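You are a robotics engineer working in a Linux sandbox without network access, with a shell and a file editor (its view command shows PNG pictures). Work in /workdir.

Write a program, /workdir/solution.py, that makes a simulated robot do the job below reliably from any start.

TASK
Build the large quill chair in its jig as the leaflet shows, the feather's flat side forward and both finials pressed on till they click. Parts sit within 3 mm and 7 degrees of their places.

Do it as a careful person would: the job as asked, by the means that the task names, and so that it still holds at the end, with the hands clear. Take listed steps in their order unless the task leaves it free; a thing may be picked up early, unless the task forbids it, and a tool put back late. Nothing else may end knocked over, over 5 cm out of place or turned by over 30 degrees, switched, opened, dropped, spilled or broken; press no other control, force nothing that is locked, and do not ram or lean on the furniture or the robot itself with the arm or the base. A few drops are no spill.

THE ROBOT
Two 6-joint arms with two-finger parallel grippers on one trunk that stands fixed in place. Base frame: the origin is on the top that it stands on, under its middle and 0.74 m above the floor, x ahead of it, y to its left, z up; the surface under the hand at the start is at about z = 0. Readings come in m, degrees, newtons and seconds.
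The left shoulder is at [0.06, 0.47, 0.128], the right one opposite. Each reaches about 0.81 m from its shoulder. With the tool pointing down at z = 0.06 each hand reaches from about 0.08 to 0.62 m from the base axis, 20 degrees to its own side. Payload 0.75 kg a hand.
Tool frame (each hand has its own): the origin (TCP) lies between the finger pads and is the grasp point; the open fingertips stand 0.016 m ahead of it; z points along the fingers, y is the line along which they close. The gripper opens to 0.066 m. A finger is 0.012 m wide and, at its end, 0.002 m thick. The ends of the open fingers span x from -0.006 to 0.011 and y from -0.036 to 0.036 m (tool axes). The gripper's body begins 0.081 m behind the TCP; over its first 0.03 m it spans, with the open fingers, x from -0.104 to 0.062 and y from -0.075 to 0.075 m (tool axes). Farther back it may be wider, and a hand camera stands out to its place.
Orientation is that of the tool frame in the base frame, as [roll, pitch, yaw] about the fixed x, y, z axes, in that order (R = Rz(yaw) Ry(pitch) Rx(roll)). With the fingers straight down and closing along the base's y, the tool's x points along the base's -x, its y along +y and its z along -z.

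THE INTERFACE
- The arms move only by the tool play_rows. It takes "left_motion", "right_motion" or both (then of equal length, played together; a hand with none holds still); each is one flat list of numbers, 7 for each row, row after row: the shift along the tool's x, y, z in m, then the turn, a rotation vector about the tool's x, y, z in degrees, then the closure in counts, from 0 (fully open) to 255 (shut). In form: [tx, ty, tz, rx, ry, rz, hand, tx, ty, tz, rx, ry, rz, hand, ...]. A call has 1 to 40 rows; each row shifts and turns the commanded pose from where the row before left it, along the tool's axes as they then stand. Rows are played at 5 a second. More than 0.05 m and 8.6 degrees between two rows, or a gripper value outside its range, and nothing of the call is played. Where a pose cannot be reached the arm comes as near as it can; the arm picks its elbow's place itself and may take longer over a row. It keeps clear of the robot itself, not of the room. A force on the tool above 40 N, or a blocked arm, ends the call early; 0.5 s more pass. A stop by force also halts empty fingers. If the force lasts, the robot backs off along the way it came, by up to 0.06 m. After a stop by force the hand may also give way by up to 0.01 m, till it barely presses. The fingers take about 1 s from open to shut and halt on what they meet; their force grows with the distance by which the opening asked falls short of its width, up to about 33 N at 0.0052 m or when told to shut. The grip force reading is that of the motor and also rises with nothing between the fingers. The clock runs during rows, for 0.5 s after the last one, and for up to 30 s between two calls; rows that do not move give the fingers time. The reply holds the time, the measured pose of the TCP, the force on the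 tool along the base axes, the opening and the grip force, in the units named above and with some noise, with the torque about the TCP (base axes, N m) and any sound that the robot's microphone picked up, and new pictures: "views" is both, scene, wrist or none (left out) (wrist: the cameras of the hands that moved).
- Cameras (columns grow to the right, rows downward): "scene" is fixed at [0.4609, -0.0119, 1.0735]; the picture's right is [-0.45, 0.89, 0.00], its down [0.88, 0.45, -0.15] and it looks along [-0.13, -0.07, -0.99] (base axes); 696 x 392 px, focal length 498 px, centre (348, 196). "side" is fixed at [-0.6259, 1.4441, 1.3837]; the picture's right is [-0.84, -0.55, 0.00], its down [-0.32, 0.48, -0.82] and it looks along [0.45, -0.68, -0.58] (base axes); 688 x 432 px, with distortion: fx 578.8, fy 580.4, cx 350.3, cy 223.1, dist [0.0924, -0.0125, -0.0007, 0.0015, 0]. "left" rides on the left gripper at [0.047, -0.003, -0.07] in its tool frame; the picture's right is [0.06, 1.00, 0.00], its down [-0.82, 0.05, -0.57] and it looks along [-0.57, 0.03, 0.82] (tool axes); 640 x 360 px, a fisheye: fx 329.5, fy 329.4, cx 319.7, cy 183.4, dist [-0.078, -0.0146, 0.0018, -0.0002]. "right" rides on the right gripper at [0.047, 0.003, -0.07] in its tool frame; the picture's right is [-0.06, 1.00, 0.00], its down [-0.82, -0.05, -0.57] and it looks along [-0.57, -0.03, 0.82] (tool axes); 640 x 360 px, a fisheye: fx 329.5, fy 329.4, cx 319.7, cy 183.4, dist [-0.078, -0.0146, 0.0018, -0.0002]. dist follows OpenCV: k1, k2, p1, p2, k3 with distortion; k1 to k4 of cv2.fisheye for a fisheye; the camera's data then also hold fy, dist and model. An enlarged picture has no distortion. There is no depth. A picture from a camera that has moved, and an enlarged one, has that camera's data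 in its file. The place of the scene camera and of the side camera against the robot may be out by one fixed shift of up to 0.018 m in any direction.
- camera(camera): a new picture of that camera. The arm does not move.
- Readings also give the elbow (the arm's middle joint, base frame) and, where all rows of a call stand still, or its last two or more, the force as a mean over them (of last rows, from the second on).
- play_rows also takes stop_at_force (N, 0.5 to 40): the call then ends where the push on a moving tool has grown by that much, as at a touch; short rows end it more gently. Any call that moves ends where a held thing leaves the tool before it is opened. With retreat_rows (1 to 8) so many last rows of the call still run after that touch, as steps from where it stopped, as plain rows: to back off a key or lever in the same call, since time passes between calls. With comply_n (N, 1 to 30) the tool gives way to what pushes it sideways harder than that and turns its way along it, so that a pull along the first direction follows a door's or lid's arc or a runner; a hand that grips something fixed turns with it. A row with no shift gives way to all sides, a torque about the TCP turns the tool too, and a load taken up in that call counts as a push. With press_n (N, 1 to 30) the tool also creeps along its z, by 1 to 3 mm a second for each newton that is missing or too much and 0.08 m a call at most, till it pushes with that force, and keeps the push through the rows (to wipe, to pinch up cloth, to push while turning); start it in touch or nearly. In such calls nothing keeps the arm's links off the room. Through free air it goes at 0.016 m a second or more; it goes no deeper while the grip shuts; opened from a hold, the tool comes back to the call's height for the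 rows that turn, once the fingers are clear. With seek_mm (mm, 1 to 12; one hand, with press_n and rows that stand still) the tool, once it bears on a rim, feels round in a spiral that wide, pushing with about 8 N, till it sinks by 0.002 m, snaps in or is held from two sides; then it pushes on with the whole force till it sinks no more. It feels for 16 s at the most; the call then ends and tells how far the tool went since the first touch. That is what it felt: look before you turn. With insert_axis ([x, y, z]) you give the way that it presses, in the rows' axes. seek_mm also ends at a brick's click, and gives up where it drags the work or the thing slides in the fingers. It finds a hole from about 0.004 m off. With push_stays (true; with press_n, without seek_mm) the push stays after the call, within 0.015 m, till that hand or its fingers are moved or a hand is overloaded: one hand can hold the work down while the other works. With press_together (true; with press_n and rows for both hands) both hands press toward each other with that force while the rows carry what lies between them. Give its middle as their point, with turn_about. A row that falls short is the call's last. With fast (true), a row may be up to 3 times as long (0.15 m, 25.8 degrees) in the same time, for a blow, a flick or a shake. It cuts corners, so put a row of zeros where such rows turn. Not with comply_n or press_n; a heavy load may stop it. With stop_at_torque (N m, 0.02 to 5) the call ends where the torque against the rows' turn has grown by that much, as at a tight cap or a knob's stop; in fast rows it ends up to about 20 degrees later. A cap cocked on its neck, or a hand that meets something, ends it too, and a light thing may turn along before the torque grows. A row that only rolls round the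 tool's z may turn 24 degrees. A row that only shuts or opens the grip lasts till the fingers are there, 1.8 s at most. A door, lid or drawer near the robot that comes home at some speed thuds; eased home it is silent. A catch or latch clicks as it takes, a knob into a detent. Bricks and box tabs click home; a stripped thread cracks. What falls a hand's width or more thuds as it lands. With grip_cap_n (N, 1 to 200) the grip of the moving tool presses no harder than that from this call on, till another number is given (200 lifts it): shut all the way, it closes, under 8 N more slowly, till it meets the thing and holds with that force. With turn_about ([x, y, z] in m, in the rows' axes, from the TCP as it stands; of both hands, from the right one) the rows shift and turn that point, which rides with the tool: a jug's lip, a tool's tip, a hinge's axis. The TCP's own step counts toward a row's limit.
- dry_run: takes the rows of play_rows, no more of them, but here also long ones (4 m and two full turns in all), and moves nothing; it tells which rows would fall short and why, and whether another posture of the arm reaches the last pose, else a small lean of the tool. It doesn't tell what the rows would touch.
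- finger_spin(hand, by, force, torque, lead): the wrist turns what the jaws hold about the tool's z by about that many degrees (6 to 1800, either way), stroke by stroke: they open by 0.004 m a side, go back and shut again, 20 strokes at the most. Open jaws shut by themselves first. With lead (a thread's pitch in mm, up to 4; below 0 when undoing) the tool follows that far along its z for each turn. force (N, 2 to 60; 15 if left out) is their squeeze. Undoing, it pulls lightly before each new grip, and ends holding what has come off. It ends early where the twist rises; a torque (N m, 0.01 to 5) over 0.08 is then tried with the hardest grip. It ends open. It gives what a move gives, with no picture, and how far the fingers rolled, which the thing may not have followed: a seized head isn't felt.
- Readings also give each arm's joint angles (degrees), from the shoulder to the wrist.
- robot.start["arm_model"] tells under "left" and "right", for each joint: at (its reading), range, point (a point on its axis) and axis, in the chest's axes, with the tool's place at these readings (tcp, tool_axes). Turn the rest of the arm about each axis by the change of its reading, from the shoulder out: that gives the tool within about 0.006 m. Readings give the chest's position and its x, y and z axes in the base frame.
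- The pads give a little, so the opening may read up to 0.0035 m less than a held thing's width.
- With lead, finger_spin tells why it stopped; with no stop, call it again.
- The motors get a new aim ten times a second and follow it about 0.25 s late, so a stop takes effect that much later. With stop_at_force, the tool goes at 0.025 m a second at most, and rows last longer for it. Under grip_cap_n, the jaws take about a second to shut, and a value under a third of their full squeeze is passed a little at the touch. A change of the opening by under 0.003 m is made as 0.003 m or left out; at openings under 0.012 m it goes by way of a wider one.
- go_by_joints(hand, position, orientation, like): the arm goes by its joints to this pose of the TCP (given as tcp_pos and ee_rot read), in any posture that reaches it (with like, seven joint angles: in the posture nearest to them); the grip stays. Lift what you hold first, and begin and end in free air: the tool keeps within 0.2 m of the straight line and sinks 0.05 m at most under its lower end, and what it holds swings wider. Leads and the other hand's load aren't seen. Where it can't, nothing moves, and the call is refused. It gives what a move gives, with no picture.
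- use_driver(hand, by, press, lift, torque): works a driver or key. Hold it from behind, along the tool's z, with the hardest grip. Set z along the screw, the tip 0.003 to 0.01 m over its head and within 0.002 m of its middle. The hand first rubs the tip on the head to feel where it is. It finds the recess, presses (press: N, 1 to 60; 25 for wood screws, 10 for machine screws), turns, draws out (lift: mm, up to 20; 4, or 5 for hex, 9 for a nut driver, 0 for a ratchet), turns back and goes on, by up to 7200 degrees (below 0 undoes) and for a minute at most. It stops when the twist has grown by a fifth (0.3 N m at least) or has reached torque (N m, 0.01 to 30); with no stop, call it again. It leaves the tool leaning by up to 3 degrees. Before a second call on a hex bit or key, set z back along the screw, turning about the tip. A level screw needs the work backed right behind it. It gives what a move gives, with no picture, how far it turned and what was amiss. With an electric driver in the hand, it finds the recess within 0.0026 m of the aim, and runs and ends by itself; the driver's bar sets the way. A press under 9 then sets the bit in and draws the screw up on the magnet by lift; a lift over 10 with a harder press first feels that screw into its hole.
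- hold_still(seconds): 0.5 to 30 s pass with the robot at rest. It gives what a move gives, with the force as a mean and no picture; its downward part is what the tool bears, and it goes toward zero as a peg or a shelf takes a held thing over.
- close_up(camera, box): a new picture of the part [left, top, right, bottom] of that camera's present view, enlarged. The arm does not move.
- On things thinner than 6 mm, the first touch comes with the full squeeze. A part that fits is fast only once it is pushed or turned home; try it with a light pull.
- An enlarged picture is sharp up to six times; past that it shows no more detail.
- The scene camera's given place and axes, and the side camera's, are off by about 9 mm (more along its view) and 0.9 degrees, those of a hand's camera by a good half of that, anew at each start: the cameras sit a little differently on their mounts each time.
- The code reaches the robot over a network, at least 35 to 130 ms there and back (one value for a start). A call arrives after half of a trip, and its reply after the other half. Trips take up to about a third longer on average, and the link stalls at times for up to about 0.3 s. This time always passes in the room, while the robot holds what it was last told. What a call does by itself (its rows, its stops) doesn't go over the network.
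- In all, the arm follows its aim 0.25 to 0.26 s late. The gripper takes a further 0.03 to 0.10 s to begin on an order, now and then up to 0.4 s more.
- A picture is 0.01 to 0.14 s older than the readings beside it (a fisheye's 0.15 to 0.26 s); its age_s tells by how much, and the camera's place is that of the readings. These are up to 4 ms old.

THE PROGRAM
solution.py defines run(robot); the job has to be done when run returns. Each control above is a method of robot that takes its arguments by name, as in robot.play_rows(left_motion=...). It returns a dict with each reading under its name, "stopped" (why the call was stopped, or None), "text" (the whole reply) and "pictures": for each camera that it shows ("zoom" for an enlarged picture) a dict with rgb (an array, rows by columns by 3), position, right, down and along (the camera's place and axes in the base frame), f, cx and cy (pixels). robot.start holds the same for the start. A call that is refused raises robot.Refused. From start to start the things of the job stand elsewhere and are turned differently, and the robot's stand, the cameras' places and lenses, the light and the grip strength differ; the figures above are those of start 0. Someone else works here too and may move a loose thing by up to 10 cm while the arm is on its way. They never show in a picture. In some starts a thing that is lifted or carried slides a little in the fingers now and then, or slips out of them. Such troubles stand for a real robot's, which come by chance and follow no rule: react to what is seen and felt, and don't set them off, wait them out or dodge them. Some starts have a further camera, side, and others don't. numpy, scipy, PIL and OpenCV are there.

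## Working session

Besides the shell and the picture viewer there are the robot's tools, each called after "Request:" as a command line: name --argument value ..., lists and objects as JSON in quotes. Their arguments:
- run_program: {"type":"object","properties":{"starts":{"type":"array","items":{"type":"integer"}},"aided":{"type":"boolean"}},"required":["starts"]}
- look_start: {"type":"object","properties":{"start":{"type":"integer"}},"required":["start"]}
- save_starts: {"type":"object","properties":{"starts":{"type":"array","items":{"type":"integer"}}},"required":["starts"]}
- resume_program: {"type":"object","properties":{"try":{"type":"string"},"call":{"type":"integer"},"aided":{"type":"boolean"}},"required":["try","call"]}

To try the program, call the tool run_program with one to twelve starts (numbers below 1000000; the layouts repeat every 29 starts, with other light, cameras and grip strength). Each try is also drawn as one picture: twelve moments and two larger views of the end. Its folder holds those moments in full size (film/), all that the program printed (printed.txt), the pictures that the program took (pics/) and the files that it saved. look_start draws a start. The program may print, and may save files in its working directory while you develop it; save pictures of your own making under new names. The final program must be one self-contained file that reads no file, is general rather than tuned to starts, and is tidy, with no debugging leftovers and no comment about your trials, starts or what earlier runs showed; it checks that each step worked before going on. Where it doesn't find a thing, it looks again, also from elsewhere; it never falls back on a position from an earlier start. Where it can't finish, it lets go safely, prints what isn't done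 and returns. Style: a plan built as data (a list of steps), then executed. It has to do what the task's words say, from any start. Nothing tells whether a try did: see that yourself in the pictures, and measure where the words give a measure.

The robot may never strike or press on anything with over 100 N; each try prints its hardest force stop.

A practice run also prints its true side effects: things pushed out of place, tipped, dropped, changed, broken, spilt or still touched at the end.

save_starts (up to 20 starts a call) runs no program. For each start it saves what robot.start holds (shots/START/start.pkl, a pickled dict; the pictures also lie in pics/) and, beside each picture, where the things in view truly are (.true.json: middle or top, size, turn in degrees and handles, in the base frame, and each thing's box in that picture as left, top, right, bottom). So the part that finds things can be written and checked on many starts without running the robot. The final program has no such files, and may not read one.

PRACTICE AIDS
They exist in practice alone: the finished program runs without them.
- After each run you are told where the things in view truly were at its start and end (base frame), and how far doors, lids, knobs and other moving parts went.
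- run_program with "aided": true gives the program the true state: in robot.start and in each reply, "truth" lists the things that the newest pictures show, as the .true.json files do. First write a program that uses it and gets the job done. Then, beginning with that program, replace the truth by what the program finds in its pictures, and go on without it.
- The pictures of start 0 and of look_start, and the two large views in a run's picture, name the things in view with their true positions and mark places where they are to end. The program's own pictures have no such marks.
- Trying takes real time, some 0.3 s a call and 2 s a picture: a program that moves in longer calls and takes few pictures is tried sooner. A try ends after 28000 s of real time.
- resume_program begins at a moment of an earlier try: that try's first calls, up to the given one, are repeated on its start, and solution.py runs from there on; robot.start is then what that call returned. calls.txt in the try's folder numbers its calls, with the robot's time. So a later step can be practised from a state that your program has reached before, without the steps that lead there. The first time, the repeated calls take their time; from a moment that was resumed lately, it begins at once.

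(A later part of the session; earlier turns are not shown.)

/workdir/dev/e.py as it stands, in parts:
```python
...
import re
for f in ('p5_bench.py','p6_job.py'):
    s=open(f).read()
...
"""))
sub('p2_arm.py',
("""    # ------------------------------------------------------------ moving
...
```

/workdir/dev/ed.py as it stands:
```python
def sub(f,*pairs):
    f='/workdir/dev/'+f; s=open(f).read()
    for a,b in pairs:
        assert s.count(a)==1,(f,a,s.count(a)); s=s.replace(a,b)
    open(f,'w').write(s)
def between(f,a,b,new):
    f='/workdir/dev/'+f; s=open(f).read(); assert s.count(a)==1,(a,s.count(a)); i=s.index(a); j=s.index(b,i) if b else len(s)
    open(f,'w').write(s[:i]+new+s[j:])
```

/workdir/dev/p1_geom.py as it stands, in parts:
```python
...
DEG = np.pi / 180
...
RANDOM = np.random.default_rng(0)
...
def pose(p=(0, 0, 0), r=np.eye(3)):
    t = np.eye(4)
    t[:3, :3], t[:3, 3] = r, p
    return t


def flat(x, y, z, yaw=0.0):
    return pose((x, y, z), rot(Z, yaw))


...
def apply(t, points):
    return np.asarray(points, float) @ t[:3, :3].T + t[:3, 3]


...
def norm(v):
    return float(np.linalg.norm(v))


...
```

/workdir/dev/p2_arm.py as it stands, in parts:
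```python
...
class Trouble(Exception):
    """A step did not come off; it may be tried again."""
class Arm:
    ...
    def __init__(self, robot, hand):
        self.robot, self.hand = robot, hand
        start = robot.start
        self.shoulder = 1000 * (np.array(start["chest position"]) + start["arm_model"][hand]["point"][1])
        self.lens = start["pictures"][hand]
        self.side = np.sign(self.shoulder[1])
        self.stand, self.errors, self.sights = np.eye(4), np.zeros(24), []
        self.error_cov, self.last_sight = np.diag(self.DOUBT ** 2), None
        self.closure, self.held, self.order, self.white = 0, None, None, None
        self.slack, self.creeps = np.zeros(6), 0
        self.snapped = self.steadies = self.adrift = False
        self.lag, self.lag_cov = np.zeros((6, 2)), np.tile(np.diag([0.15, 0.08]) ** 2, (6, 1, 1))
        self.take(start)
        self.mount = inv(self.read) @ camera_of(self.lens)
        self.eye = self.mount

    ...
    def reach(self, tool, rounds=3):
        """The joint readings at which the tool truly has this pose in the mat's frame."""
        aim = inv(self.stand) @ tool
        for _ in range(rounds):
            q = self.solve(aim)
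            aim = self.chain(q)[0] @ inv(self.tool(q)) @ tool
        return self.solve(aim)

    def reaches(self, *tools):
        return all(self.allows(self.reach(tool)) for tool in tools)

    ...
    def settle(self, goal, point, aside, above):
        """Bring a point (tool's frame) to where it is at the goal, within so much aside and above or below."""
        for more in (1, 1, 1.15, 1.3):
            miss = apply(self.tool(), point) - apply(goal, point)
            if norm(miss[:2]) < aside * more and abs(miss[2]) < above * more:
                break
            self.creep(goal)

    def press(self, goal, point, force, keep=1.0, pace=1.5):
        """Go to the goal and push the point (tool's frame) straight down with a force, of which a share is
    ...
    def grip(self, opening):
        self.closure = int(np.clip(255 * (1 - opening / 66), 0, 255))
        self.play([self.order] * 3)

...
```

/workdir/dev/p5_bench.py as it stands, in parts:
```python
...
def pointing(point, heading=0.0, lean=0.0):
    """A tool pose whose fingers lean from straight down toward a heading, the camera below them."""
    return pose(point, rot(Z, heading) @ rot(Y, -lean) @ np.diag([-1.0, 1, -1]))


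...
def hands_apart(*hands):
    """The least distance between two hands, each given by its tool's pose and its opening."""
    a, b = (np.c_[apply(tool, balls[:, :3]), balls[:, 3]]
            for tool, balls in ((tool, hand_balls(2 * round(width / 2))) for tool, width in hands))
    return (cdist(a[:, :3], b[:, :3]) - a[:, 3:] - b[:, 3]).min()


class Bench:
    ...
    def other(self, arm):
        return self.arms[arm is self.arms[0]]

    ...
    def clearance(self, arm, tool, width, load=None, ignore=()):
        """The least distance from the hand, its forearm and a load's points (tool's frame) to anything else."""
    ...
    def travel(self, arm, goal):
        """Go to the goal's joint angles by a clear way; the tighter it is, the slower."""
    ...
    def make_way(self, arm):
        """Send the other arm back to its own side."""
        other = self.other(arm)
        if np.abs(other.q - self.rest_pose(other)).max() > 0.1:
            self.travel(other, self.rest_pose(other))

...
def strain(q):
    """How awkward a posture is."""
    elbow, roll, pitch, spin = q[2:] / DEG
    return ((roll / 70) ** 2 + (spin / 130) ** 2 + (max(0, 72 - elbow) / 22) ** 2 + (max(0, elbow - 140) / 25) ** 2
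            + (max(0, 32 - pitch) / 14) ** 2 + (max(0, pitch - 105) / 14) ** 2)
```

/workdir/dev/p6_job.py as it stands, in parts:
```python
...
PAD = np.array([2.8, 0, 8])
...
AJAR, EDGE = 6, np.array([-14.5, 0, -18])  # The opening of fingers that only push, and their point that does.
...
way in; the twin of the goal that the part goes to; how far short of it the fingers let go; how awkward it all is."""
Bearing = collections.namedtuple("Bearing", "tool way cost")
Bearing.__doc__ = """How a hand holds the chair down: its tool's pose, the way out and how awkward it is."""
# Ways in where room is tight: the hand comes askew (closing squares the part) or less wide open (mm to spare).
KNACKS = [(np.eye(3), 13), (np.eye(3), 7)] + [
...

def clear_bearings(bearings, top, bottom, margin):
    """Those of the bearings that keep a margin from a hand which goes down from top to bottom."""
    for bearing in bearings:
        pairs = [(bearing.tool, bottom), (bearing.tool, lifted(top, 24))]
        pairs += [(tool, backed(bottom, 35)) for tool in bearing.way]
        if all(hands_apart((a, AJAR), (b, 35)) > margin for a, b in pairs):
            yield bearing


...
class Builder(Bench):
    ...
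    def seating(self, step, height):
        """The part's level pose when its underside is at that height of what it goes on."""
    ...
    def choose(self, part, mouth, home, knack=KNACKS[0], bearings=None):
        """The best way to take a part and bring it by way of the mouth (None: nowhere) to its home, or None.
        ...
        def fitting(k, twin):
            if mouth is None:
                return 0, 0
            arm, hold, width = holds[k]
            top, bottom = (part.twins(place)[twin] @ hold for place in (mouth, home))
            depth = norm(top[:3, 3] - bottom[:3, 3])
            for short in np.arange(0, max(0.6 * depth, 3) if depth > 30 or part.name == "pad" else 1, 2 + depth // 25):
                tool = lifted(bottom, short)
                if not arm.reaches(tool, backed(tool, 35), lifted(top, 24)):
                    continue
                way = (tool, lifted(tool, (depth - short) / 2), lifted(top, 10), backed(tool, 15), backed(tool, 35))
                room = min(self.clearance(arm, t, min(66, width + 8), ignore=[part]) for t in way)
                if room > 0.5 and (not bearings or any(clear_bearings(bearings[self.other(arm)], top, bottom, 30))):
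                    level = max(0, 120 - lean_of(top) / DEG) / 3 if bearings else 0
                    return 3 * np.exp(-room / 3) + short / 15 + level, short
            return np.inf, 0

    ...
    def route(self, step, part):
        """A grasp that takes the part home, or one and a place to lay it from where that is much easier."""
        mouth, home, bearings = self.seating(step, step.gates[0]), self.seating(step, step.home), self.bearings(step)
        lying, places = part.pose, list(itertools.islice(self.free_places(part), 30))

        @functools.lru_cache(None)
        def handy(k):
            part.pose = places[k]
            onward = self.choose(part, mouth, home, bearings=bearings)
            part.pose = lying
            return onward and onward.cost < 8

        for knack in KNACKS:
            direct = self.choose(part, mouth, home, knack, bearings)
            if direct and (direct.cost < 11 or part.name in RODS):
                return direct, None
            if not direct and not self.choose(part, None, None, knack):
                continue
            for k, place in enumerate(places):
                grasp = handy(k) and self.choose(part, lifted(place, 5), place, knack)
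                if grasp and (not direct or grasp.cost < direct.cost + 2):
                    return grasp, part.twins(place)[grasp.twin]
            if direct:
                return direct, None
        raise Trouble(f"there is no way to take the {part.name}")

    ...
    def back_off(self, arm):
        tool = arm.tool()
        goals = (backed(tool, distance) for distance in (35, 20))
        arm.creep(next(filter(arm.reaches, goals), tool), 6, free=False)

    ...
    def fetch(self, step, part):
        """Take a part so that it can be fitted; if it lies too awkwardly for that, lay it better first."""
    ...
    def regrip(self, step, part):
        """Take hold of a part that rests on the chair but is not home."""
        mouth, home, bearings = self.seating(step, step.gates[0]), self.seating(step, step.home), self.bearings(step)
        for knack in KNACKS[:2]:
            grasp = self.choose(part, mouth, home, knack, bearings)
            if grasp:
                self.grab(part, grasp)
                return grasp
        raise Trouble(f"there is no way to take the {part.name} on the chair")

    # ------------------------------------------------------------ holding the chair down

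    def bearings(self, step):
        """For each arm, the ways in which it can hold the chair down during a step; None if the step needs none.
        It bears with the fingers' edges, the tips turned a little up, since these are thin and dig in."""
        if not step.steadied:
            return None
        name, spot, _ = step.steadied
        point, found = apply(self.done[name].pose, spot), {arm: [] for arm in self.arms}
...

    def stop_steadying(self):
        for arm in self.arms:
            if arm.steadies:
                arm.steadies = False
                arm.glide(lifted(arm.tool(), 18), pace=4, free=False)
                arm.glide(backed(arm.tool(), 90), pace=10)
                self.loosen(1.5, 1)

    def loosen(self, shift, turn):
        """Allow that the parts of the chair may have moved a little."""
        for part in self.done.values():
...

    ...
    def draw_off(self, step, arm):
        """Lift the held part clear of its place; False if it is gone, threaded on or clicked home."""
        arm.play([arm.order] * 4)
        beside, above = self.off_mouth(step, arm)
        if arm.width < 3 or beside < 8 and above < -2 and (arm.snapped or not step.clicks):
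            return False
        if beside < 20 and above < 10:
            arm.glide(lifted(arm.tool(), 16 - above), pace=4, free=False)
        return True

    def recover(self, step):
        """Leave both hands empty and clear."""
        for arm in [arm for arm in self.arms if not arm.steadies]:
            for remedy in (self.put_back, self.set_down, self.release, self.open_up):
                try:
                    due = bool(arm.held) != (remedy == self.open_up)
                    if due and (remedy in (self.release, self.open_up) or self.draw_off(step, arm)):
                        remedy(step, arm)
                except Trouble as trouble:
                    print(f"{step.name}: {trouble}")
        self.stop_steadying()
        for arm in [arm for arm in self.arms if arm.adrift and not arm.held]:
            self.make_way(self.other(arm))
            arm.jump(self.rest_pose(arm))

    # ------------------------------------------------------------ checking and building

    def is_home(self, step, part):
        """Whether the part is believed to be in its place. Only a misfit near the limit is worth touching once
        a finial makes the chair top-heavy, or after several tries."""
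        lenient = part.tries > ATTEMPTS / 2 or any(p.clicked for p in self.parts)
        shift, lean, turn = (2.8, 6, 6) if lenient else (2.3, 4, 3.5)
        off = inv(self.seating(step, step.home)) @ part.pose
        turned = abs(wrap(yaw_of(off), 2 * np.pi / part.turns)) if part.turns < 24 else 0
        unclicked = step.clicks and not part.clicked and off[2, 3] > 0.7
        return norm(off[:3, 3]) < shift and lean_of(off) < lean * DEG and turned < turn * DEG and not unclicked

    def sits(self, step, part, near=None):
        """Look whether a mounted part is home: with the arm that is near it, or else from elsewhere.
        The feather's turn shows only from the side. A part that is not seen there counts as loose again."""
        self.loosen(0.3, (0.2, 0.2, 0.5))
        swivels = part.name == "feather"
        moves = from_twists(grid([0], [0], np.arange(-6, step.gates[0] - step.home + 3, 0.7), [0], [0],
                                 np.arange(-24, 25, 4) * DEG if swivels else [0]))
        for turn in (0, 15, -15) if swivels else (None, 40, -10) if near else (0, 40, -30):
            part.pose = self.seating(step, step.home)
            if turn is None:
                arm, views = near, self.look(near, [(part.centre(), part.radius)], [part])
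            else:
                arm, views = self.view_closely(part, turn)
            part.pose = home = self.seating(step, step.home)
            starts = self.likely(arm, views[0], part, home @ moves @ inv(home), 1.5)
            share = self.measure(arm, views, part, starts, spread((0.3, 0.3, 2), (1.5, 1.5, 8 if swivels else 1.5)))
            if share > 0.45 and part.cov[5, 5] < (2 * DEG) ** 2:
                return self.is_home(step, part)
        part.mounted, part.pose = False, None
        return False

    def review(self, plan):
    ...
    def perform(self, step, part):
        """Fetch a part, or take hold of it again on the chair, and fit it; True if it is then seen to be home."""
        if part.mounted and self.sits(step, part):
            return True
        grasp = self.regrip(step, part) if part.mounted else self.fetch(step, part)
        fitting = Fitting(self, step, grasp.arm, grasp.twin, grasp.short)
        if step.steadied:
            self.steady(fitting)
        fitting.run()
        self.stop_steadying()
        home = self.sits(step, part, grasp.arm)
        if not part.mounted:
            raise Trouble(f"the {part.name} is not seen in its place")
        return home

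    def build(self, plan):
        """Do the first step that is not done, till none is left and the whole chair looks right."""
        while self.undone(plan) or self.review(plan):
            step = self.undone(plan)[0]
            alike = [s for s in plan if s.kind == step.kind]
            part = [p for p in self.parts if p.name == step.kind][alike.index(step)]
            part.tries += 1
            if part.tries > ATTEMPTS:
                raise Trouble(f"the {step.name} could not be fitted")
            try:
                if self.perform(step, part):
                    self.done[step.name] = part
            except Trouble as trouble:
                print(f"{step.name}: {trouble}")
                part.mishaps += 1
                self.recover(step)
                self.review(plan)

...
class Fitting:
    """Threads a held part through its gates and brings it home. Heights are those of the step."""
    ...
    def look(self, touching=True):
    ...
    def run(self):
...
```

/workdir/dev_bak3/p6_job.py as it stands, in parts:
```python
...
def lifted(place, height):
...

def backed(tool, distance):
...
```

View /workdir/pics/m.png

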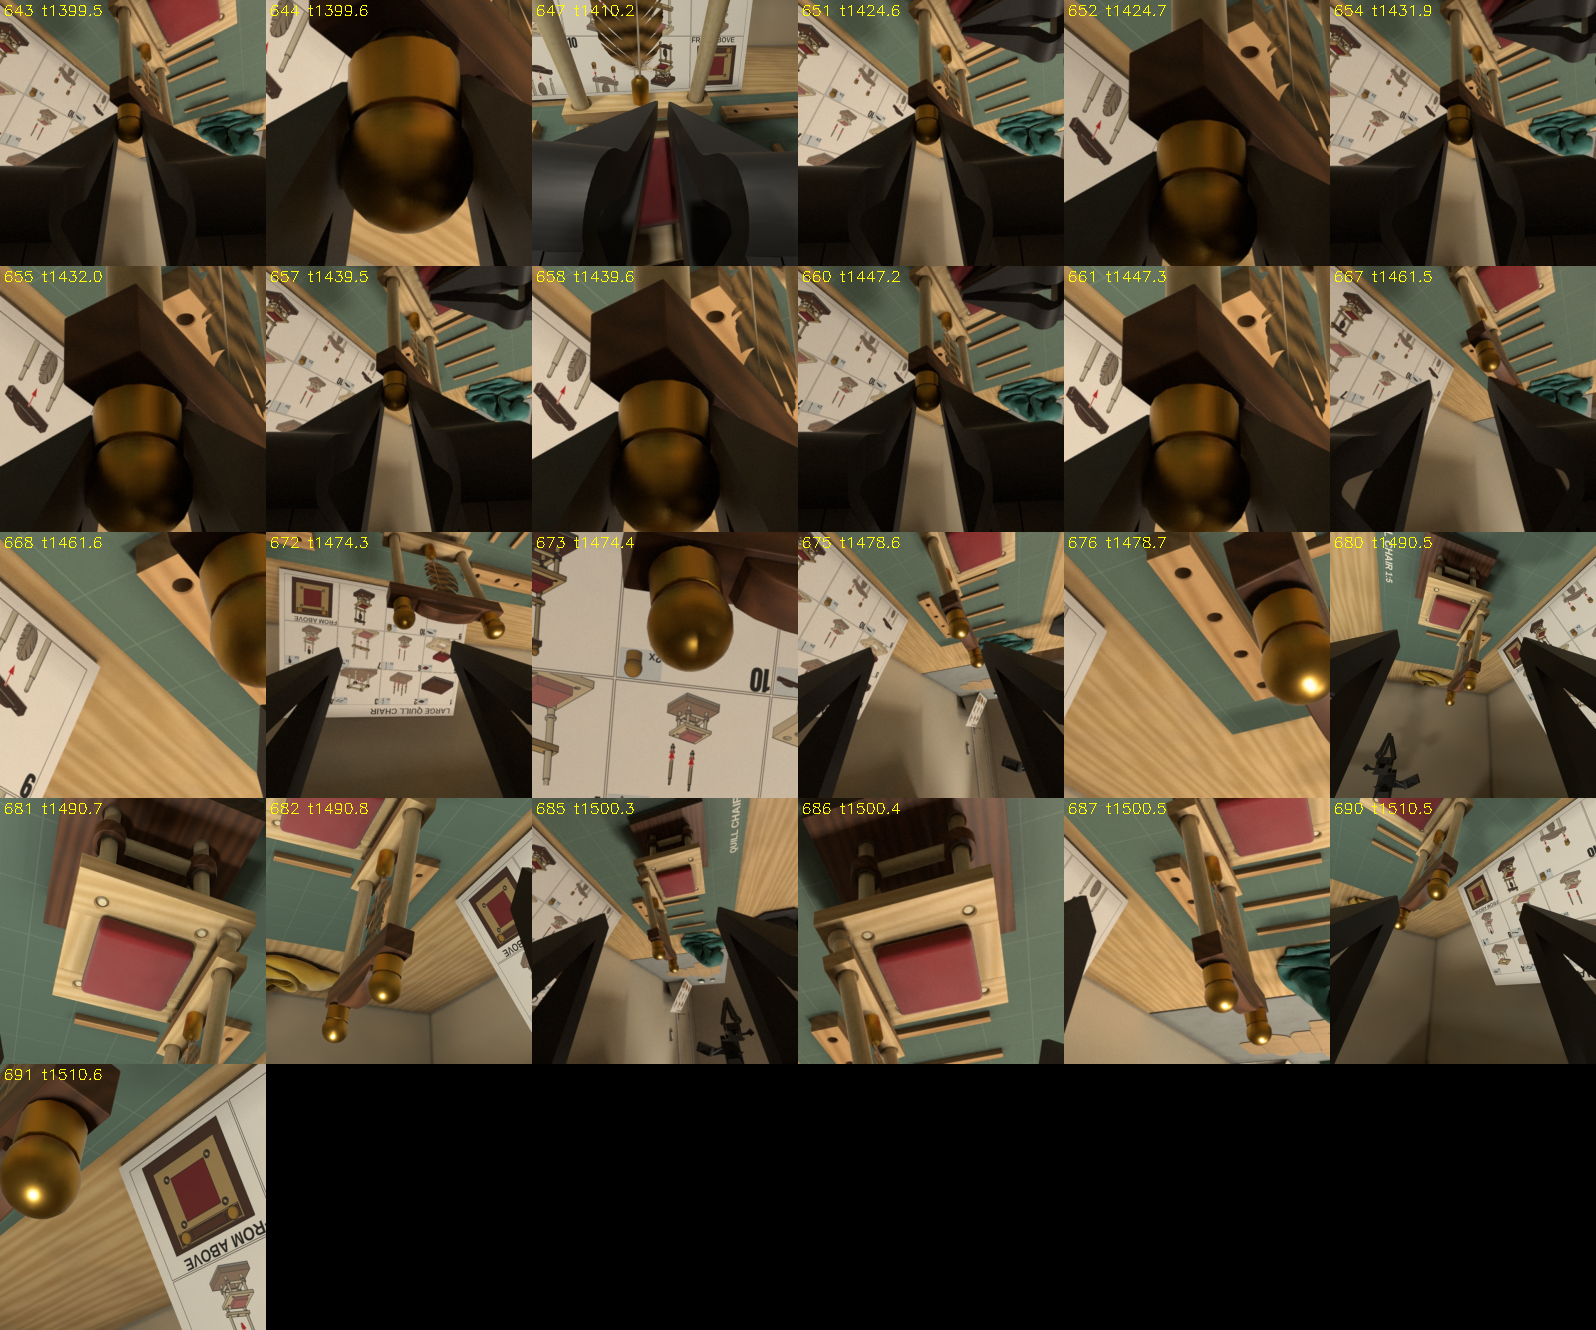

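```bash
cd /workdir/runs; awk '/^== 12 /{f=1} f' 050_start374377/log.txt | grep -v "^  look\|grip" | cut -c1-175 | sed -n 1,75p
```

```text
== 12 first finial call 428 t 837 cpu 155
   meas inspect finial 0.03/184 d [-0.   0.   0.5 -5.1  0.1  0. ] at [ 160.7 -280.9   16.4] ax [-26.9  50.4] yaw 94.7 v82 
   meas inspect finial 0.91/182 d [-0.2 -0.   0.1 -0.5  0.6  0. ] at [ 188.8 -294.7    6.5] ax [-10.5  56.2] yaw 106.9 v83 
   meas inspect finial 0.91/182 d [-0.1  0.   0.   0.1  0.2  0. ] at [ 188.8 -294.7    6.6] ax [-10.4  56.2] yaw 106.7 v84 
 RELAY
 choose right [-4.5  0.  12.6] head -259 lean 4 q [ 23.  39.  72.   4.  69. -78.] -> head 0 lean 5 q [ 62.  12. 115.  -6.  51.  66.] short 0.00 cost 7.60 opening 28 3s
   meas grab finial 0.86/292 d [ 0.1 -0.  -0.1  0.  -0.1  0. ] at [ 188.8 -294.8    6.5] ax [-10.4  56.2] yaw 106.6 v85 
    creep  [ 0.4 -0.4 17.1] -> [0.1 0.9 1. ] turn [-0.1 -0.2 -0. ] Fz -1
    creep  [ 0.1  0.9 16.5] -> [-0.3 -0.2  0.4] turn [-0.  0. -0.] Fz -1
   meas grab finial 0.79/261 d [-0.3 -0.1  0.3 -0.7 -0.2  0. ] at [ 188.6 -294.6    6.8] ax [-11.2  56. ] yaw 106.1 v86 
   meas check_hold finial 0.79/64 d [ 0.2  0.   0.1  0.  -0.7 -0. ] at [-113.4 -180.4   35.2] ax [57. -0.] yaw -0.1 v87 
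    creep  [-1.1 -0.3  9.8] -> [-0.6  0.8  1.5] turn [0.2 0.  0. ] Fz -0
    creep  [-0.6  0.8 10.5] -> [-0.4  1.3  0.1] turn [ 0.1 -0.1  0.1] Fz -0
    creep  [  2.6   0.1 -34.9] -> [ 0.2  0.3 -1.5] turn [-0.2  0.   0.1] Fz -2
   meas inspect finial 0.88/250 d [-0.1  1.  -0.4  0.5  1.  -0. ] at [-113.  -179.    16.6] ax [57.2 -0.5] yaw 0.1 v88 
   meas inspect finial 0.87/251 d [-0.1 -0.  -0.   0.   0.   0. ] at [-113.  -179.    16.7] ax [57.2 -0.5] yaw 0.1 v89 
 choose right [-3.4  0.  15.5] head -1 lean -36 q [45. 29. 96. 26. 82. 37.] -> head 75 lean 50 q [ 56.  19.  75.  22.  40. -29.] short 0.00 cost 4.28 opening 28 1s
   meas grab finial 0.88/213 d [ 0.2  0.   0.1 -0.2  0.1 -0. ] at [-112.9 -179.    16.5] ax [57.2 -0.3] yaw 0.1 v90 
    creep  [19.8 -0.2 11.9] -> [ 1.2 -0.7 -2.5] turn [-0.3  0.1  0.2] Fz -4
    creep  [ 1.2 -0.7 13. ] -> [-0.   0.7  3. ] turn [ 0.3 -0.3  0.1] Fz -0
    creep  [-0.   0.7  3. ] -> [-0.6  0.4  1.1] turn [ 0.1 -0.  -0. ] Fz -0
   meas grab finial 0.84/144 d [-0.3 -0.1  0.2 -0.3 -0.5 -0. ] at [-112.7 -178.7   16.8] ax [57.1 -0.1] yaw 2.1 v91 
    creep  [-1.7 -0.1  3.8] -> [-0.6 -0.3 -0.7] turn [-0.   0.6 -0. ] Fz 3
    press (8,) [-0.6 -0.3  8.3] -> [-1.6  1.6  0.9] turn [0.7 0.8 0.5] Fz 14
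 steady left head -8 lean 73 apart 46 2s
    creep  [ 0.9  0.4 11.9] -> [-0.6 -0.2  0.3] turn [-0.1  0.1 -0. ] Fz 1
   meas check_hold finial 0.89/84 d [ 0.2  0.1  0.   0.1 -0.3  0. ] at [  6.7  35.4 245.7] ax [ 0.1 -0.2] yaw 75.3 v92 
   meas look crest 0.55/251 d [-0.9  0.6 -0.1 -0.7  0.9  0.8] at [  6.7  -0.2 209.7] ax [-0.2  0.7] yaw 1.0 v93 
   meas look crest 0.84/237 d [-0.   3.4  0.  -0.3  0.1 -0.2] at [  6.6   3.2 209.7] ax [-0.1  1. ] yaw 0.9 v94 
    creep  [ 0.9 -4.  10.3] -> [-0.5  0.   0.7] turn [0.1 0.1 0.2] Fz 2
    press (5,) [-0.5  0.   7.2] -> [ 0.8 -1.  -5.2] turn [-0.9 -0.1  0.2] Fz 0
   meas check_hold finial 0.82/112 d [ 0.3  0.1  0.   0.1 -1.1  0. ] at [  6.   38.1 223.7] ax [-0.4  0.1] yaw 76.1 v95 
    press (11,) [ 0.3 -0.8  1.3] -> [ 0.5 -1.7 -1.2] turn [-0.6 -0.1 -0. ] Fz 0
   meas check_hold finial 0.71/77 d [ 1.7  0.3  3.2  0.6 -2.4  0. ] at [  6.5  38.6 224.3] ax [-0.  -0.8] yaw 75.5 v96 
    press (13,) [ 0.6 -0.2  1.4] -> [ 0.6 -1.5 -1.7] turn [-0.4  0.   0.1] Fz 2
   meas check_hold finial 0.48/58 d [ 3.8 -0.2  4.   0.  -2.  -0. ] at [  7.7  41.1 225. ] ax [-0.6 -1.5] yaw 75.3 v97 
   meas check_hold finial 0.69/74 d [-4.2 -0.   0.8 -0.1  2.1 -0.1] at [  6.7  37.1 225.7] ax [-0.1  0.5] yaw 75.2 v98 
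    press (15,) [ 0.4 -2.   1.5] -> [ 1.  -1.1  0.9] turn [ 0.  -0.3  0.1] Fz -2
   meas check_hold finial 0.72/61 d [ 0.4  0.1 -0.3  0.2  1.8  0. ] at [  7.6  39.4 224.1] ax [0.4 1.5] yaw 74.8 v99 
    press (18,) [ 0.6 -0.6  2.2] -> [ 2.  -1.5  2.2] turn [ 0.1 -0.3  0. ] Fz 2
   meas check_hold finial 0.75/61 d [ 2.2  0.1 -0.4 -0.  -1.7  0. ] at [  8.7  39.9 224.2] ax [-1.7 -3.5] yaw 74.0 v100 
    press (21,) [2.1 0.2 2.1] -> [ 0.9 -2.7  1.9] turn [-0.2 -0.3  0.1] Fz 2
   meas check_hold finial 0.74/71 d [ 1.1  0.1 -0.4 -0.2  2.6  0. ] at [  7.8  35.8 224.5] ax [0.8 4.3] yaw 73.4 v101 
    creep  [  7.2  23.9 -24.5] -> [ 0.3 -0.3 -3.8] turn [-0.3  0.5  0.1] Fz -2
   meas sits finial 0.89/212 d [-0.4 -0.5  2.1  1.9 -0.5 -0. ] at [  6.9  37.4 223.3] ax [-0.5 -1.9] yaw -0.9 v102 
  sits False [-0.4 -0.5  2.1  1.9 -0.5 -0. ] sd 1.5
== 12 first finial call 504 t 1002 cpu 171
   meas sits finial 0.86/198 d [-0.2  0.2  1.5  0.4  0.3  0. ] at [  7.1  36.2 223.1] ax [ 0.3 -0.4] yaw -0.9 v103 
  sits False [-0.2  0.2  1.5  0.4  0.3  0. ] sd 1.5
   meas grab finial 0.89/243 d [-0.4  0.1  0.2 -0.8 -0.3 -0. ] at [  6.7  36.3 223.3] ax [0.  0.4] yaw -0.9 v104 
    creep  [-2.6 17.6 15. ] -> [-0.2  2.2  0.2] turn [ 0.1 -0.3  0.1] Fz 1
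    creep  [-0.2  2.2 15.7] -> [ 1.  -0.3  1.8] turn [-0.3 -0.1  0.2] Fz 0
    creep  [ 1.  -0.3  1.8] -> [ 0.3  0.3 -0.2] turn [ 0.   0.  -0.2] Fz -2
   meas grab finial 0.86/158 d [ 0.   0.3  0.4 -0.4 -0.2 -0. ] at [  6.3  36.5 223.6] ax [-0.2  0.7] yaw -1.0 v105 
    creep  [-0.7 -0.1  8.1] -> [-0.3 -0.5  2.8] turn [ 0.5 -0.  -0.1] Fz 1
    press (8,) [-0.3 -0.5 11.8] -> [-0.7 -2.1  0. ] turn [-0.3  0.9 -0.4] Fz 13
 steady right head 13 lean 73 apart 66 2s
   !! None snap
    press (11,) [0.5 0.9 1.8] -> [ 2.1 -0.1  0. ] turn [-0.1 -0.4  0.2] Fz 4
    creep  [  4.6 -17.1 -30.2] -> [ 0.6 -1.1 -7. ] turn [0.6 0.6 0.1] Fz -4
   meas sits finial 0.91/244 d [-0.4  0.3  1.1 -0.9 -0.3  0. ] at [  6.3  36.  222.6] ax [-0.3  0.9] yaw -0.3 v106 
  sits True [-0.4  0.3  1.1 -0.9 -0.3  0. ] sd 1.5
== 13 second finial call 533 t 1073 cpu 178
   meas inspect finial 0.94/190 d [-0.   2.2  1.7 -2.1  0.2 -0. ] at [ -24.  -440.     6.5] ax [-48.7 -30. ] yaw -148.1 v107 
   meas inspect finial 0.93/190 d [-0. -0.  0. -0.  0. -0.] at [ -24.  -440.     6.5] ax [-48.7 -30. ] yaw -148.2 v108 
 choose right [-4.2  0.  14.1] head -148 lean -16 q [  5. -12. 150.  15.  28. 142.] -> head -240 lean 70 q [ 36.  27.  74.  72.  79. -98.] short 0.00 cost 8.79 opening 28 1s
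   meas grab finial 0.91/211 d [ 0.1  0.  -0.2 -0.1 -0.5 -0. ] at [ -23.8 -439.9    6.5] ax [-48.6 -30. ] yaw -148.2 v109 
    creep  [-8.3 -6.5 19.5] -> [ 0.6 -1.1  0.2] turn [-0.1 -0.   0.2] Fz -2
    creep  [ 0.6 -1.1 15.7] -> [1.6 0.2 1.2] turn [ 0.2  0.1 -0.1] Fz -0
    creep  [1.6 0.2 1.2] -> [-0.1  0.2 -0.1] turn [ 0.1 -0.1  0.1] Fz -4
   meas grab finial 0.86/241 d [-0.2  0.1  0.1  0.5 -0.1 -0. ] at [ -24.  -439.8    6.7] ax [-48.8 -29.7] yaw -146.8 v110 
    creep  [-0.1  1.6  4.2] -> [-0.6  0.  -1.9] turn [0.2 0.4 0.3] Fz 0
    press (8,) [-0.6  0.   7.1] -> [-1.6  0.5  1.5] turn [0.6 0.6 0.3] Fz 13
 steady left head -8 lean 73 apart 72 2s
    creep  [0.4 0.3 2.9] -> [ 0.7 -0.4 -1.6] turn [-0.4 -0.3  0. ] Fz -4
```

```bash
cd /workdir/runs; for d in 058* 057_start688041; do awk '/^== 12 /{f=1} f' $d/log.txt | grep "choose\|steady\|press\|snap" | cut -c1-175; echo; done
```

```text
 choose right [-3.4  0.  15.5] head -21 lean -35 q [ 10.  19. 113.  18.  79.  23.] -> head 75 lean 50 q [ 53.  20.  74.  26.  42. -35.] short 0.00 cost 4.17 opening 28 2s
    press (8,) [-0.1 -0.3 10.6] -> [-0.8  2.7 -1.3] turn [0.6 1.  0.5] Fz 11
 steady left head -9 lean 73 apart 47 2s
    press (3.5,) [0.1 0.2 6.5] -> [0.2 0.2 1.6] turn [ 0.  -0.1  0. ] Fz 2
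    press (3.5,) [-0.3  1.   8.1] -> [-0.4  0.4  1.7] turn [ 0.1 -0.3  0.2] Fz 3
    press (3.5,) [-0.4 -0.2  8.1] -> [-0.1  0.4  1.8] turn [-0.  -0.3  0.2] Fz 4
    press (3.5,) [0.1 0.9 4.4] -> [-0.4  0.2  1.9] turn [ 0.1 -0.4  0.1] Fz 3
    press (3.5,) [-0.6  0.1  5.7] -> [-0.6 -1.9 -4. ] turn [-0.9  0.2  0.2] Fz 1
    press (11,) [-0.5 -1.8  1.9] -> [-0.2 -0.4  1.4] turn [ 0.1 -0.1 -0. ] Fz -1
   !! None snap
    press (13,) [-0.3 -0.6  2.1] -> [ 0.9 -2.1  0.6] turn [-0.4 -0.3  0.3] Fz -4
 choose right [-3.4  0.  15.5] head -70 lean -34 q [11. 50. 59. 34. 80. 71.] -> head 60 lean 50 q [ 53.   7.  92.  12.  32. -16.] short 0.00 cost 4.79 opening 28 1s
    press (8,) [-0.2 -0.4 11.5] -> [-1.4  2.  -1.5] turn [0.7 0.8 0.4] Fz 10
 steady left head -13 lean 73 apart 60 2s
    press (3.5,) [-0.8 -0.9  8.7] -> [-0.7 -1.  -3.7] turn [-0.5  0.2  0.1] Fz 5
   !! None snap
    press (11,) [-0.8 -0.9  1.8] -> [-0.6 -0.9  0.2] turn [-0.1  0.2  0.1] Fz 2

 choose right [-3.4  0.  15.5] head -194 lean -36 q [ 35.   7. 134. -62.  31. -77.] -> head 75 lean 50 q [ 54.  20.  73.  22.  41. -30.] short 0.00 cost 5.21 opening 28 1s
    press (8,) [0.1 0.9 7.7] -> [-1.1  1.9  1.1] turn [0.3 1.  0.5] Fz 14
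 steady left head -5 lean 73 apart 46 2s
    press (3.5,) [-0.6 -0.3  7.2] -> [ 0.7 -0.6 -4.5] turn [-0.4 -0.1  0. ] Fz 2
   !! None snap
    press (11,) [ 0.7 -0.8  2.2] -> [ 2.7 -2.1  0.8] turn [-0.3 -0.4 -0.3] Fz -1
 choose right [-3.4  0.  15.5] head -80 lean -33 q [ -4.  13. 122.  39.  59.  52.] -> head 60 lean 50 q [54.  7. 91.  7. 32. -9.] short 0.00 cost 4.29 opening 28 2s
    press (8,) [-1.6  0.1  9.5] -> [-1.3 -0.1  0.8] turn [0.4 0.8 0.4] Fz 12
 steady left head -5 lean 73 apart 58 2s
    press (3.5,) [0.4 0.2 7.3] -> [1.1 0.4 2.6] turn [ 0.2 -0.4 -0.1] Fz 8
    press (3.5,) [ 0.7 -0.1  6.4] -> [ 0.2 -0.8 -3.6] turn [-0.5  0.1  0. ] Fz 1
   !! None snap
    press (11,) [-0.  -0.8  2. ] -> [-0.5 -0.6  0.7] turn [-0.  -0.1 -0. ] Fz -2

 choose right [-3.4  0.  15.5] head 1 lean -36 q [  1.  24. 105.  -0.  87.  -0.] -> head 75 lean 50 q [ 40.  -0. 101.  41.  43. -57.] short 0.00 cost 4.79 opening 28 2s
    press (8,) [0.5 0.6 9.4] -> [-0.6  1.4  0.6] turn [0.7 0.5 0.2] Fz 12
 steady left head -27 lean 73 apart 43 2s
    press (3.5,) [-0.4  0.2  6.7] -> [-0.5 -1.4 -3.9] turn [-0.7 -0.   0. ] Fz 5
   !! None snap
    press (11,) [-0.4 -0.4  2.4] -> [ 1.5 -2.2  1.1] turn [-0.1 -0.4 -0. ] Fz -1
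 choose right [-3.9  0.  14.9] head -223 lean -28 q [ -4.  -6. 149. -50.  23. -98.] -> head 60 lean 60 q [ 34. -14. 122.  58.  27. -69.] short 0.00 cost 7.86 opening 28 2s
    press (8,) [ 0.6  0.1 11.6] -> [-0.2  0.9  0.7] turn [0.3 0.7 0.2] Fz 12
 steady left head -28 lean 73 apart 61 2s
    press (3.5,) [-0.2  0.3  5.2] -> [ 0.5 -0.1 -3.5] turn [-0.5  0.1  0. ] Fz 2
   !! None snap
    press (11,) [ 0.3 -0.3  2.6] -> [ 1.5 -1.   1.3] turn [-0.2 -0.4 -0.2] Fz 2

 choose right [-3.4  0.  15.5] head 38 lean -35 q [39. 38. 79.  0. 98. -0.] -> head 75 lean 50 q [ 55.  20.  73.  25.  42. -34.] short 0.00 cost 4.00 opening 28 1s
    press (8,) [-0.8 -1.2 11.1] -> [-0.9  1.4  1.2] turn [0.4 0.6 0.7] Fz 13
 steady left head -9 lean 73 apart 46 2s
    press (3.5,) [-0.1  0.4  6. ] -> [ 1.1 -1.1 -5. ] turn [-0.7  0.1 -0. ] Fz 5
    press (11,) [ 0.9 -1.1  1.4] -> [ 0.6 -1.4  1.5] turn [-0.  -0.2 -0.2] Fz -2
   !! None snap
    press (13,) [ 0.5 -1.4  1.2] -> [ 2.6 -2.8  0.1] turn [-0.4 -0.3 -0.1] Fz 4
 choose right [-4.5  0.  12.6] head 62 lean 5 q [ 27.  34.  79.   3.  64. -38.] -> head 0 lean 5 q [ 60.  12. 114.  -6.  51.  62.] short 0.00 cost 7.31 opening 28 4s
 choose right [-3.4  0.  15.5] head -1 lean -35 q [44. 30. 94. 23. 83. 35.] -> head 60 lean 50 q [ 55.   7.  92.   9.  32. -12.] short 0.00 cost 3.86 opening 28 2s
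    press (8,) [-0.1  0.5  7.5] -> [-0.1  1.3  1.3] turn [0.3 0.7 0.5] Fz 13
 steady left head -14 lean 73 apart 59 2s
    press (3.5,) [-0.9 -0.1  6.7] -> [ 0.1 -0.3 -4.7] turn [-0.3  0.3  0.1] Fz 4
    press (11,) [-0.1 -0.4  1.3] -> [0.2 0.2 1.4] turn [ 0.2 -0.1  0.1] Fz 6
   !! None snap
    press (13,) [0.4 0.2 1.5] -> [ 0.5 -0.6 -0.1] turn [0.2 0.1 0. ] Fz 1

 choose right [-4.5  0.  10.1] head 12 lean -0 q [21. 44. 62.  4. 74.  8.] -> head -90 lean 0 q [ 59.  13. 114.  -6.  51. 152.] short 0.00 cost 12.35 opening 33.20 4s
 choose right [-3.4  0.  15.5] head -1 lean -36 q [43. 32. 91. 24. 85. 36.] -> head 75 lean 50 q [ 54.  22.  71.  24.  42. -33.] short 0.00 cost 4.32 opening 28 1s
    press (8,) [-0.   0.6 10.4] -> [-1.2  1.6 -0.7] turn [0.5 0.9 0.5] Fz 13
 steady left head -7 lean 73 apart 47 2s
    press (3.5,) [-0.3  0.5  8.9] -> [ 0.3 -0.5 -3.9] turn [-0.6 -0.3  0.1] Fz 2
    press (11,) [-0.  -0.4  2.3] -> [ 0.4 -0.1  1.9] turn [ 0.2 -0.5 -0.2] Fz -2
   !! None snap
    press (13,) [ 0.3 -0.2  2.2] -> [ 0.  -0.9  1.1] turn [ 0.1 -0.5  0.1] Fz 2
 choose right [-4.2  0.  14.1] head -148 lean -16 q [  4.  -7. 145.  15.  29. 140.] -> head 0 lean -15 q [ 50.  21. 102.  12.  67.  44.] short 0.00 cost 7.35 opening 28 4s
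 choose right [-3.4  0.  15.5] head 1 lean -36 q [43. 32. 90. 23. 86. 35.] -> head 60 lean 50 q [ 54.   8.  90.  10.  32. -13.] short 0.00 cost 3.94 opening 28 1s
    press (8,) [0.7 1.6 9.4] -> [-1.5  1.  -0.1] turn [0.6 0.8 0.4] Fz 12
 steady left head -7 lean 73 apart 57 2s
    press (3.5,) [-0.4 -0.6  5.2] -> [0.8 0.6 2. ] turn [ 0.3  0.  -0. ] Fz 2
    press (3.5,) [-0.1  0.1  5.4] -> [0.4 1.1 1.8] turn [ 0.3 -0.2  0.2] Fz 4
    press (3.5,) [0.3 0.3 7.5] -> [ 0.2  0.  -3.9] turn [-0.5  0.1 -0. ] Fz 1
    press (11,) [-0.1 -0.1  1.9] -> [1.  0.9 1.7] turn [ 0.2 -0.2 -0.2] Fz 3
   !! None snap
    press (13,) [0.4 0.6 1.9] -> [-1.2  0.9  0.6] turn [ 0.2 -0.1  0.3] Fz -1
```

```bash
cd /workdir/dev; cp -r /workdir/dev /workdir/dev_bak9; python - <<'E'
from ed import sub
sub('p6_job.py',
('''Bearing = collections.namedtuple("Bearing", "tool way cost")
Bearing.__doc__ = """How a hand holds the chair down: its tool's pose, the way out and how awkward it is."""
''','''CROWN = (0, 0, 19.5)  # Where a finial's ball meets the groove between the shut fingers.
Bearing = collections.namedtuple("Bearing", "arm tool way cost")
Bearing.__doc__ = """How a hand bears down on something: the arm, its tool's pose, the way out and how awkward it is."""
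'''),
('''def clear_bearings(bearings, top, bottom, margin):
    """Those of the bearings that keep a margin from a hand which goes down from top to bottom."""
    for bearing in bearings:
''','''def clear_bearings(bearings, arm, top, bottom, margin):
    """The other arm's bearings that keep a margin from this arm's hand as it goes down from top to bottom."""
    for bearing in [bearing for bearing in bearings if bearing.arm is not arm]:
'''),
('''(not bearings or any(clear_bearings(bearings[self.other(arm)], top, bottom, 30)))''','''(not bearings or any(clear_bearings(bearings, arm, top, bottom, 30)))'''),
('''        mouth, home, bearings = self.seating(step, step.gates[0]), self.seating(step, step.home), self.bearings(step)
        lying, places''','''        mouth, home, bearings = self.seating(step, step.gates[0]), self.seating(step, step.home), self.steadyings(step)
        lying, places'''),
('''        mouth, home, bearings = self.seating(step, step.gates[0]), self.seating(step, step.home), self.bearings(step)
        for knack''','''        mouth, home, bearings = self.seating(step, step.gates[0]), self.seating(step, step.home), self.steadyings(step)
        for knack'''),
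)
s=open('p6_job.py').read()
a=s.index('    # ------------------------------------------------------------ holding the chair down')
b=s.index('    def stop_steadying(self):')
s=s[:a]+'''    # ------------------------------------------------------------ bearing down on the chair

    def bearings(self, part, spot):
        """The ways in which a hand can bear down on a spot of a part. It does so with the fingers' edges,
        the tips turned a little up, since these are thin and dig in."""
        point, found = apply(part.pose, spot), []
        for arm, turn in itertools.product(self.arms, range(-52, 53, 4)):
            out = point - apply(arm.stand, arm.shoulder)
            heading = np.arctan2(out[1], out[0]) + turn * DEG
            tool = pointing(point, heading, 74 * DEG) @ flat(0, 0, 0, np.pi) @ pose(-EDGE)
            way = [backed(lifted(tool, 18), back) for back in (0, 30, 60, 90)]
            if arm.reaches(tool, *way):
                room = min(self.clearance(arm, t, AJAR) for t in way)
                if room > 8 and self.clearance(arm, tool, AJAR, ignore=[part]) > 3:
                    found.append(Bearing(arm, tool, way, strain(arm.reach(tool)) + 20 / room))
        return found

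    def steadyings(self, step):
        """The ways of holding the chair down during a step; None if the step needs none."""
        return step.steadied and self.bearings(self.done[step.steadied[0]], step.steadied[1])

    def poise(self, bearing, part, spot, opening):
        """Bring the fingers' edges just above a spot of a part; returns the tool's pose for touching it."""
        arm, before = bearing.arm, apply(part.pose, spot)
        arm.grip(opening)
        self.travel(arm, arm.reach(bearing.way[0]))
        self.look(arm)
        tool, arm.bears = pose(apply(part.pose, spot) - before) @ bearing.tool, True
        arm.settle(lifted(tool, 9), EDGE, 2, 3)
        return tool

    def bear(self, arm, tool, force, keep=1.0):
        """Push down with the fingers' edges, and check that these have met what they are to bear on."""
        arm.press(tool, EDGE, force, keep)
        self.loosen(1.5, 1)
        miss = apply(arm.tool(), EDGE) - apply(tool, EDGE)
        if norm(miss[:2]) > 9 or not -7 < miss[2] < 6:
            raise Trouble(f"the {arm.hand} hand does not bear on the chair")

    def steady(self, step, arm, top, bottom):
        """Hold the chair down with the other hand, so that this arm's hard push on a post cannot tip the seat."""
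        bearing = min(clear_bearings(self.steadyings(step), arm, top, bottom, 22), default=None,
                      key=lambda b: b.cost + 100 / hands_apart((b.tool, AJAR), (bottom, 35)))
        if not bearing:
            raise Trouble("there is no way to hold the chair down")
        name, spot, force = step.steadied
        self.bear(bearing.arm, self.poise(bearing, self.done[name], spot, AJAR), force)

    def push_home(self, step, part):
        """Push from above on a finial that is on its post; a weak grip slides down it before it clicks."""
        holds = self.steadyings(step)
        pushes = [b for b in self.bearings(part, CROWN) if any(clear_bearings(holds, b.arm, b.tool, b.tool, 40))]
        if not pushes:
            raise Trouble(f"there is no way to push on the {part.name}")
        push = min(pushes, key=lambda b: b.cost + RANDOM.uniform(0, 3 * part.mishaps))
        self.make_way(self.other(push.arm))
        self.steady(step, push.arm, push.tool, push.tool)
        tool, push.arm.snapped = self.poise(push, part, CROWN, 0), False
        try:
            for force in step.clicks:
                if not push.arm.snapped:
                    self.bear(push.arm, tool, force, 1.2 / force)
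        finally:
            part.clicked = push.arm.snapped

'''+s[b:]
open('p6_job.py','w').write(s)
sub('p6_job.py',
('''    def stop_steadying(self):
        for arm in self.arms:
            if arm.steadies:
                arm.steadies = False
''','''    def stop_bearing(self):
        """Take the hands off the chair, the upper one first."""
        for arm in sorted(self.arms, key=lambda arm: -arm.tool()[2, 3]):
            if arm.bears:
                arm.bears = False
'''),
('''        for arm in [arm for arm in self.arms if not arm.steadies]:''','''        for arm in [arm for arm in self.arms if not arm.bears]:'''),
('''        self.stop_steadying()
        for arm in [arm''','''        self.stop_bearing()
        for arm in [arm'''),
('''    def sits(self, step, part, near=None):
        """Look whether a mounted part is home: with the arm that is near it, or else from elsewhere.
        The feather's turn shows only from the side. A part that is not seen there counts as loose again."""
''','''    def shows(self, step, part, near=None):
        """Look for a mounted part about its home: with the arm that is near it, or else from elsewhere.
        The feather's turn shows only from the side."""
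'''),
('''                return self.is_home(step, part)
        part.mounted, part.pose = False, None
        return False
''','''                return True
        return False

    def right_back(self):
        """Once tipped, the chair's top-heavy back stays leaning. Bring it upright between the fingers."""
        for part in self.done.values():
            part.pose = part.fitted
        crest = self.done["crest"]
        grasp = self.choose(crest, None, None, (np.eye(3), 66))
        if grasp:
            arm, tool = grasp.arm, crest.pose @ grasp.hold
            self.make_way(arm)
            arm.grip(66)
            self.travel(arm, arm.reach(lifted(tool, 40)))
            self.look(arm)
            arm.settle(tool, PAD, 2, 2.5)
            for opening in (40, 28, grasp.width + 4, 40):
                arm.grip(opening)
            self.back_off(arm)

    def sits(self, step, part, near=None):
        """Whether a mounted part is seen to be home. One that does not show there counts as loose again."""
        seen = self.shows(step, part, near)
        if not seen and "crest" in self.done:
            self.right_back()
            seen = self.shows(step, part)
        if not seen:
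            part.mounted, part.pose = False, None
        return seen and self.is_home(step, part)
'''),
('''        grasp = self.regrip(step, part) if part.mounted else self.fetch(step, part)
        fitting = Fitting(self, step, grasp.arm, grasp.twin, grasp.short)
        if step.steadied:
            self.steady(fitting)
        fitting.run()
        self.stop_steadying()
        home = self.sits(step, part, grasp.arm)
''','''        if part.mounted and step.clicks and not part.clicked and (part.pose - self.seating(step, step.home))[2, 3] < 4:
            near = self.push_home(step, part)
        else:
            grasp = self.regrip(step, part) if part.mounted else self.fetch(step, part)
            near, fitting = grasp.arm, Fitting(self, step, grasp.arm, grasp.twin, grasp.short)
            if step.steadied:
                self.steady(step, near, fitting.tool(step.gates[0]), fitting.tool(step.home))
            fitting.run()
        self.stop_bearing()
        home = self.sits(step, part, near)
'''),
('''                    self.done[step.name] = part
''','''                    self.done[step.name], part.fitted = part, part.pose
'''),
)
sub('p2_arm.py',('self.snapped = self.steadies = self.adrift','self.snapped = self.bears = self.adrift'))
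E
grep -n "steadies\|stop_steadying\|\.clicks\|fitted" p[1-7]*.py dbg.py; cat devlib.py
```

```text
p2_arm.py:89:        """The camera's pose in the mat's frame by the fitted errors, and how it changes with them."""
p2_arm.py:116:        """The camera's pose; near the latest sight it includes what the fitted errors leave over."""
p6_job.py:306:        """Take a part so that it can be fitted; if it lies too awkwardly for that, lay it better first."""
p6_job.py:389:            for force in step.clicks:
p6_job.py:463:        if arm.width < 3 or beside < 8 and above < -2 and (arm.snapped or not step.clicks):
p6_job.py:493:        unclicked = step.clicks and not part.clicked and off[2, 3] > 0.7
p6_job.py:519:            part.pose = part.fitted
p6_job.py:573:        if part.mounted and step.clicks and not part.clicked and (part.pose - self.seating(step, step.home))[2, 3] < 4:
p6_job.py:595:                raise Trouble(f"the {step.name} could not be fitted")
p6_job.py:598:                    self.done[step.name], part.fitted = part, part.pose
p6_job.py:669:        for force in (0, 0, 5) if loose else (3.5, 6) if self.step.clicks else (5, 7):
p6_job.py:674:            if gate - self.bottom > 10 or self.step.clicks:
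p6_job.py:697:            self.press(max(self.bottom, self.now - 2) if self.step.clicks else self.bottom, force, 1.2 / force, 2.5)
p6_job.py:700:            if self.arm.snapped if self.step.clicks else self.now < self.bottom + 2.2:
p6_job.py:704:            if self.step.clicks and self.builder.clearance(self.arm, self.tool(self.bottom), self.arm.width) < -1:
p6_job.py:706:        return self.step.clicks
dbg.py:100:            for a in b.arms: a.robot = P; a.steadies = a.adrift = False
import json,glob,pickle,os,sys,time
for _f in sorted(glob.glob('/workdir/dev/p[0-9]*.py')): exec(compile(open(_f).read(),_f,'exec'))
np.set_printoptions(precision=2,suppress=True,linewidth=200)
def loadpic(f):
    c=json.load(open(f[:-3]+'json')); c['rgb']=cv2.imread(f)[...,::-1].copy(); return c
exec(open('/workdir/dev/draw.py').read())
def sheet(ims,n,name='m'):
    ims=list(ims)+[ims[0]*0]*(-len(ims)%n)
    cv2.imwrite(f'/workdir/pics/{name}.png',np.vstack([np.hstack(ims[i:i+n]) for i in range(0,len(ims),n)]))
class _U(pickle.Unpickler):
    def persistent_load(s, n): return globals()[n]
def state(run,k):
    b=_U(open(sorted(glob.glob(f'/workdir/runs/{run}*'))[0]+f'/state_{k}.pkl','rb')).load()[0]
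    for a in b.arms: a.steadies=a.adrift=False
    for p in b.parts: p.handles,p.colour=KINDS[p.name][2],KINDS[p.name][1]
    return b
def pics(run,*calls):
    d=sorted(glob.glob(f'/workdir/runs/{run}*'))[0]; C=[int(l.split()[0]) for l in open(d+'/calls.txt') if 'close_up' in l]
    F=sorted(glob.glob(d+'/pics/*_zoom.png'),key=lambda f:int(os.path.basename(f).split('_')[0])); M=dict(zip(C[::-1],F[::-1]))
    return [loadpic(M[c]) for c in calls]
def relook(b,arm,run,calls,width=None,doubted=(),touching=False):
    views=[View(p) for p in pics(run,*calls)]
    if width is not None: arm.width=width
    arm.q=arm.solve(views[0].given@inv(arm.mount))
    for v in views: block_fingers(v,arm.eye,arm.width)
    print('reg',b.register(arm,views,doubted,touching)); return views
def show(b,arm,views,size=480): return [cv2.resize(draw(v,b.in_sight(v,arm)),(size,size),interpolation=cv2.INTER_AREA) for v in views]
```

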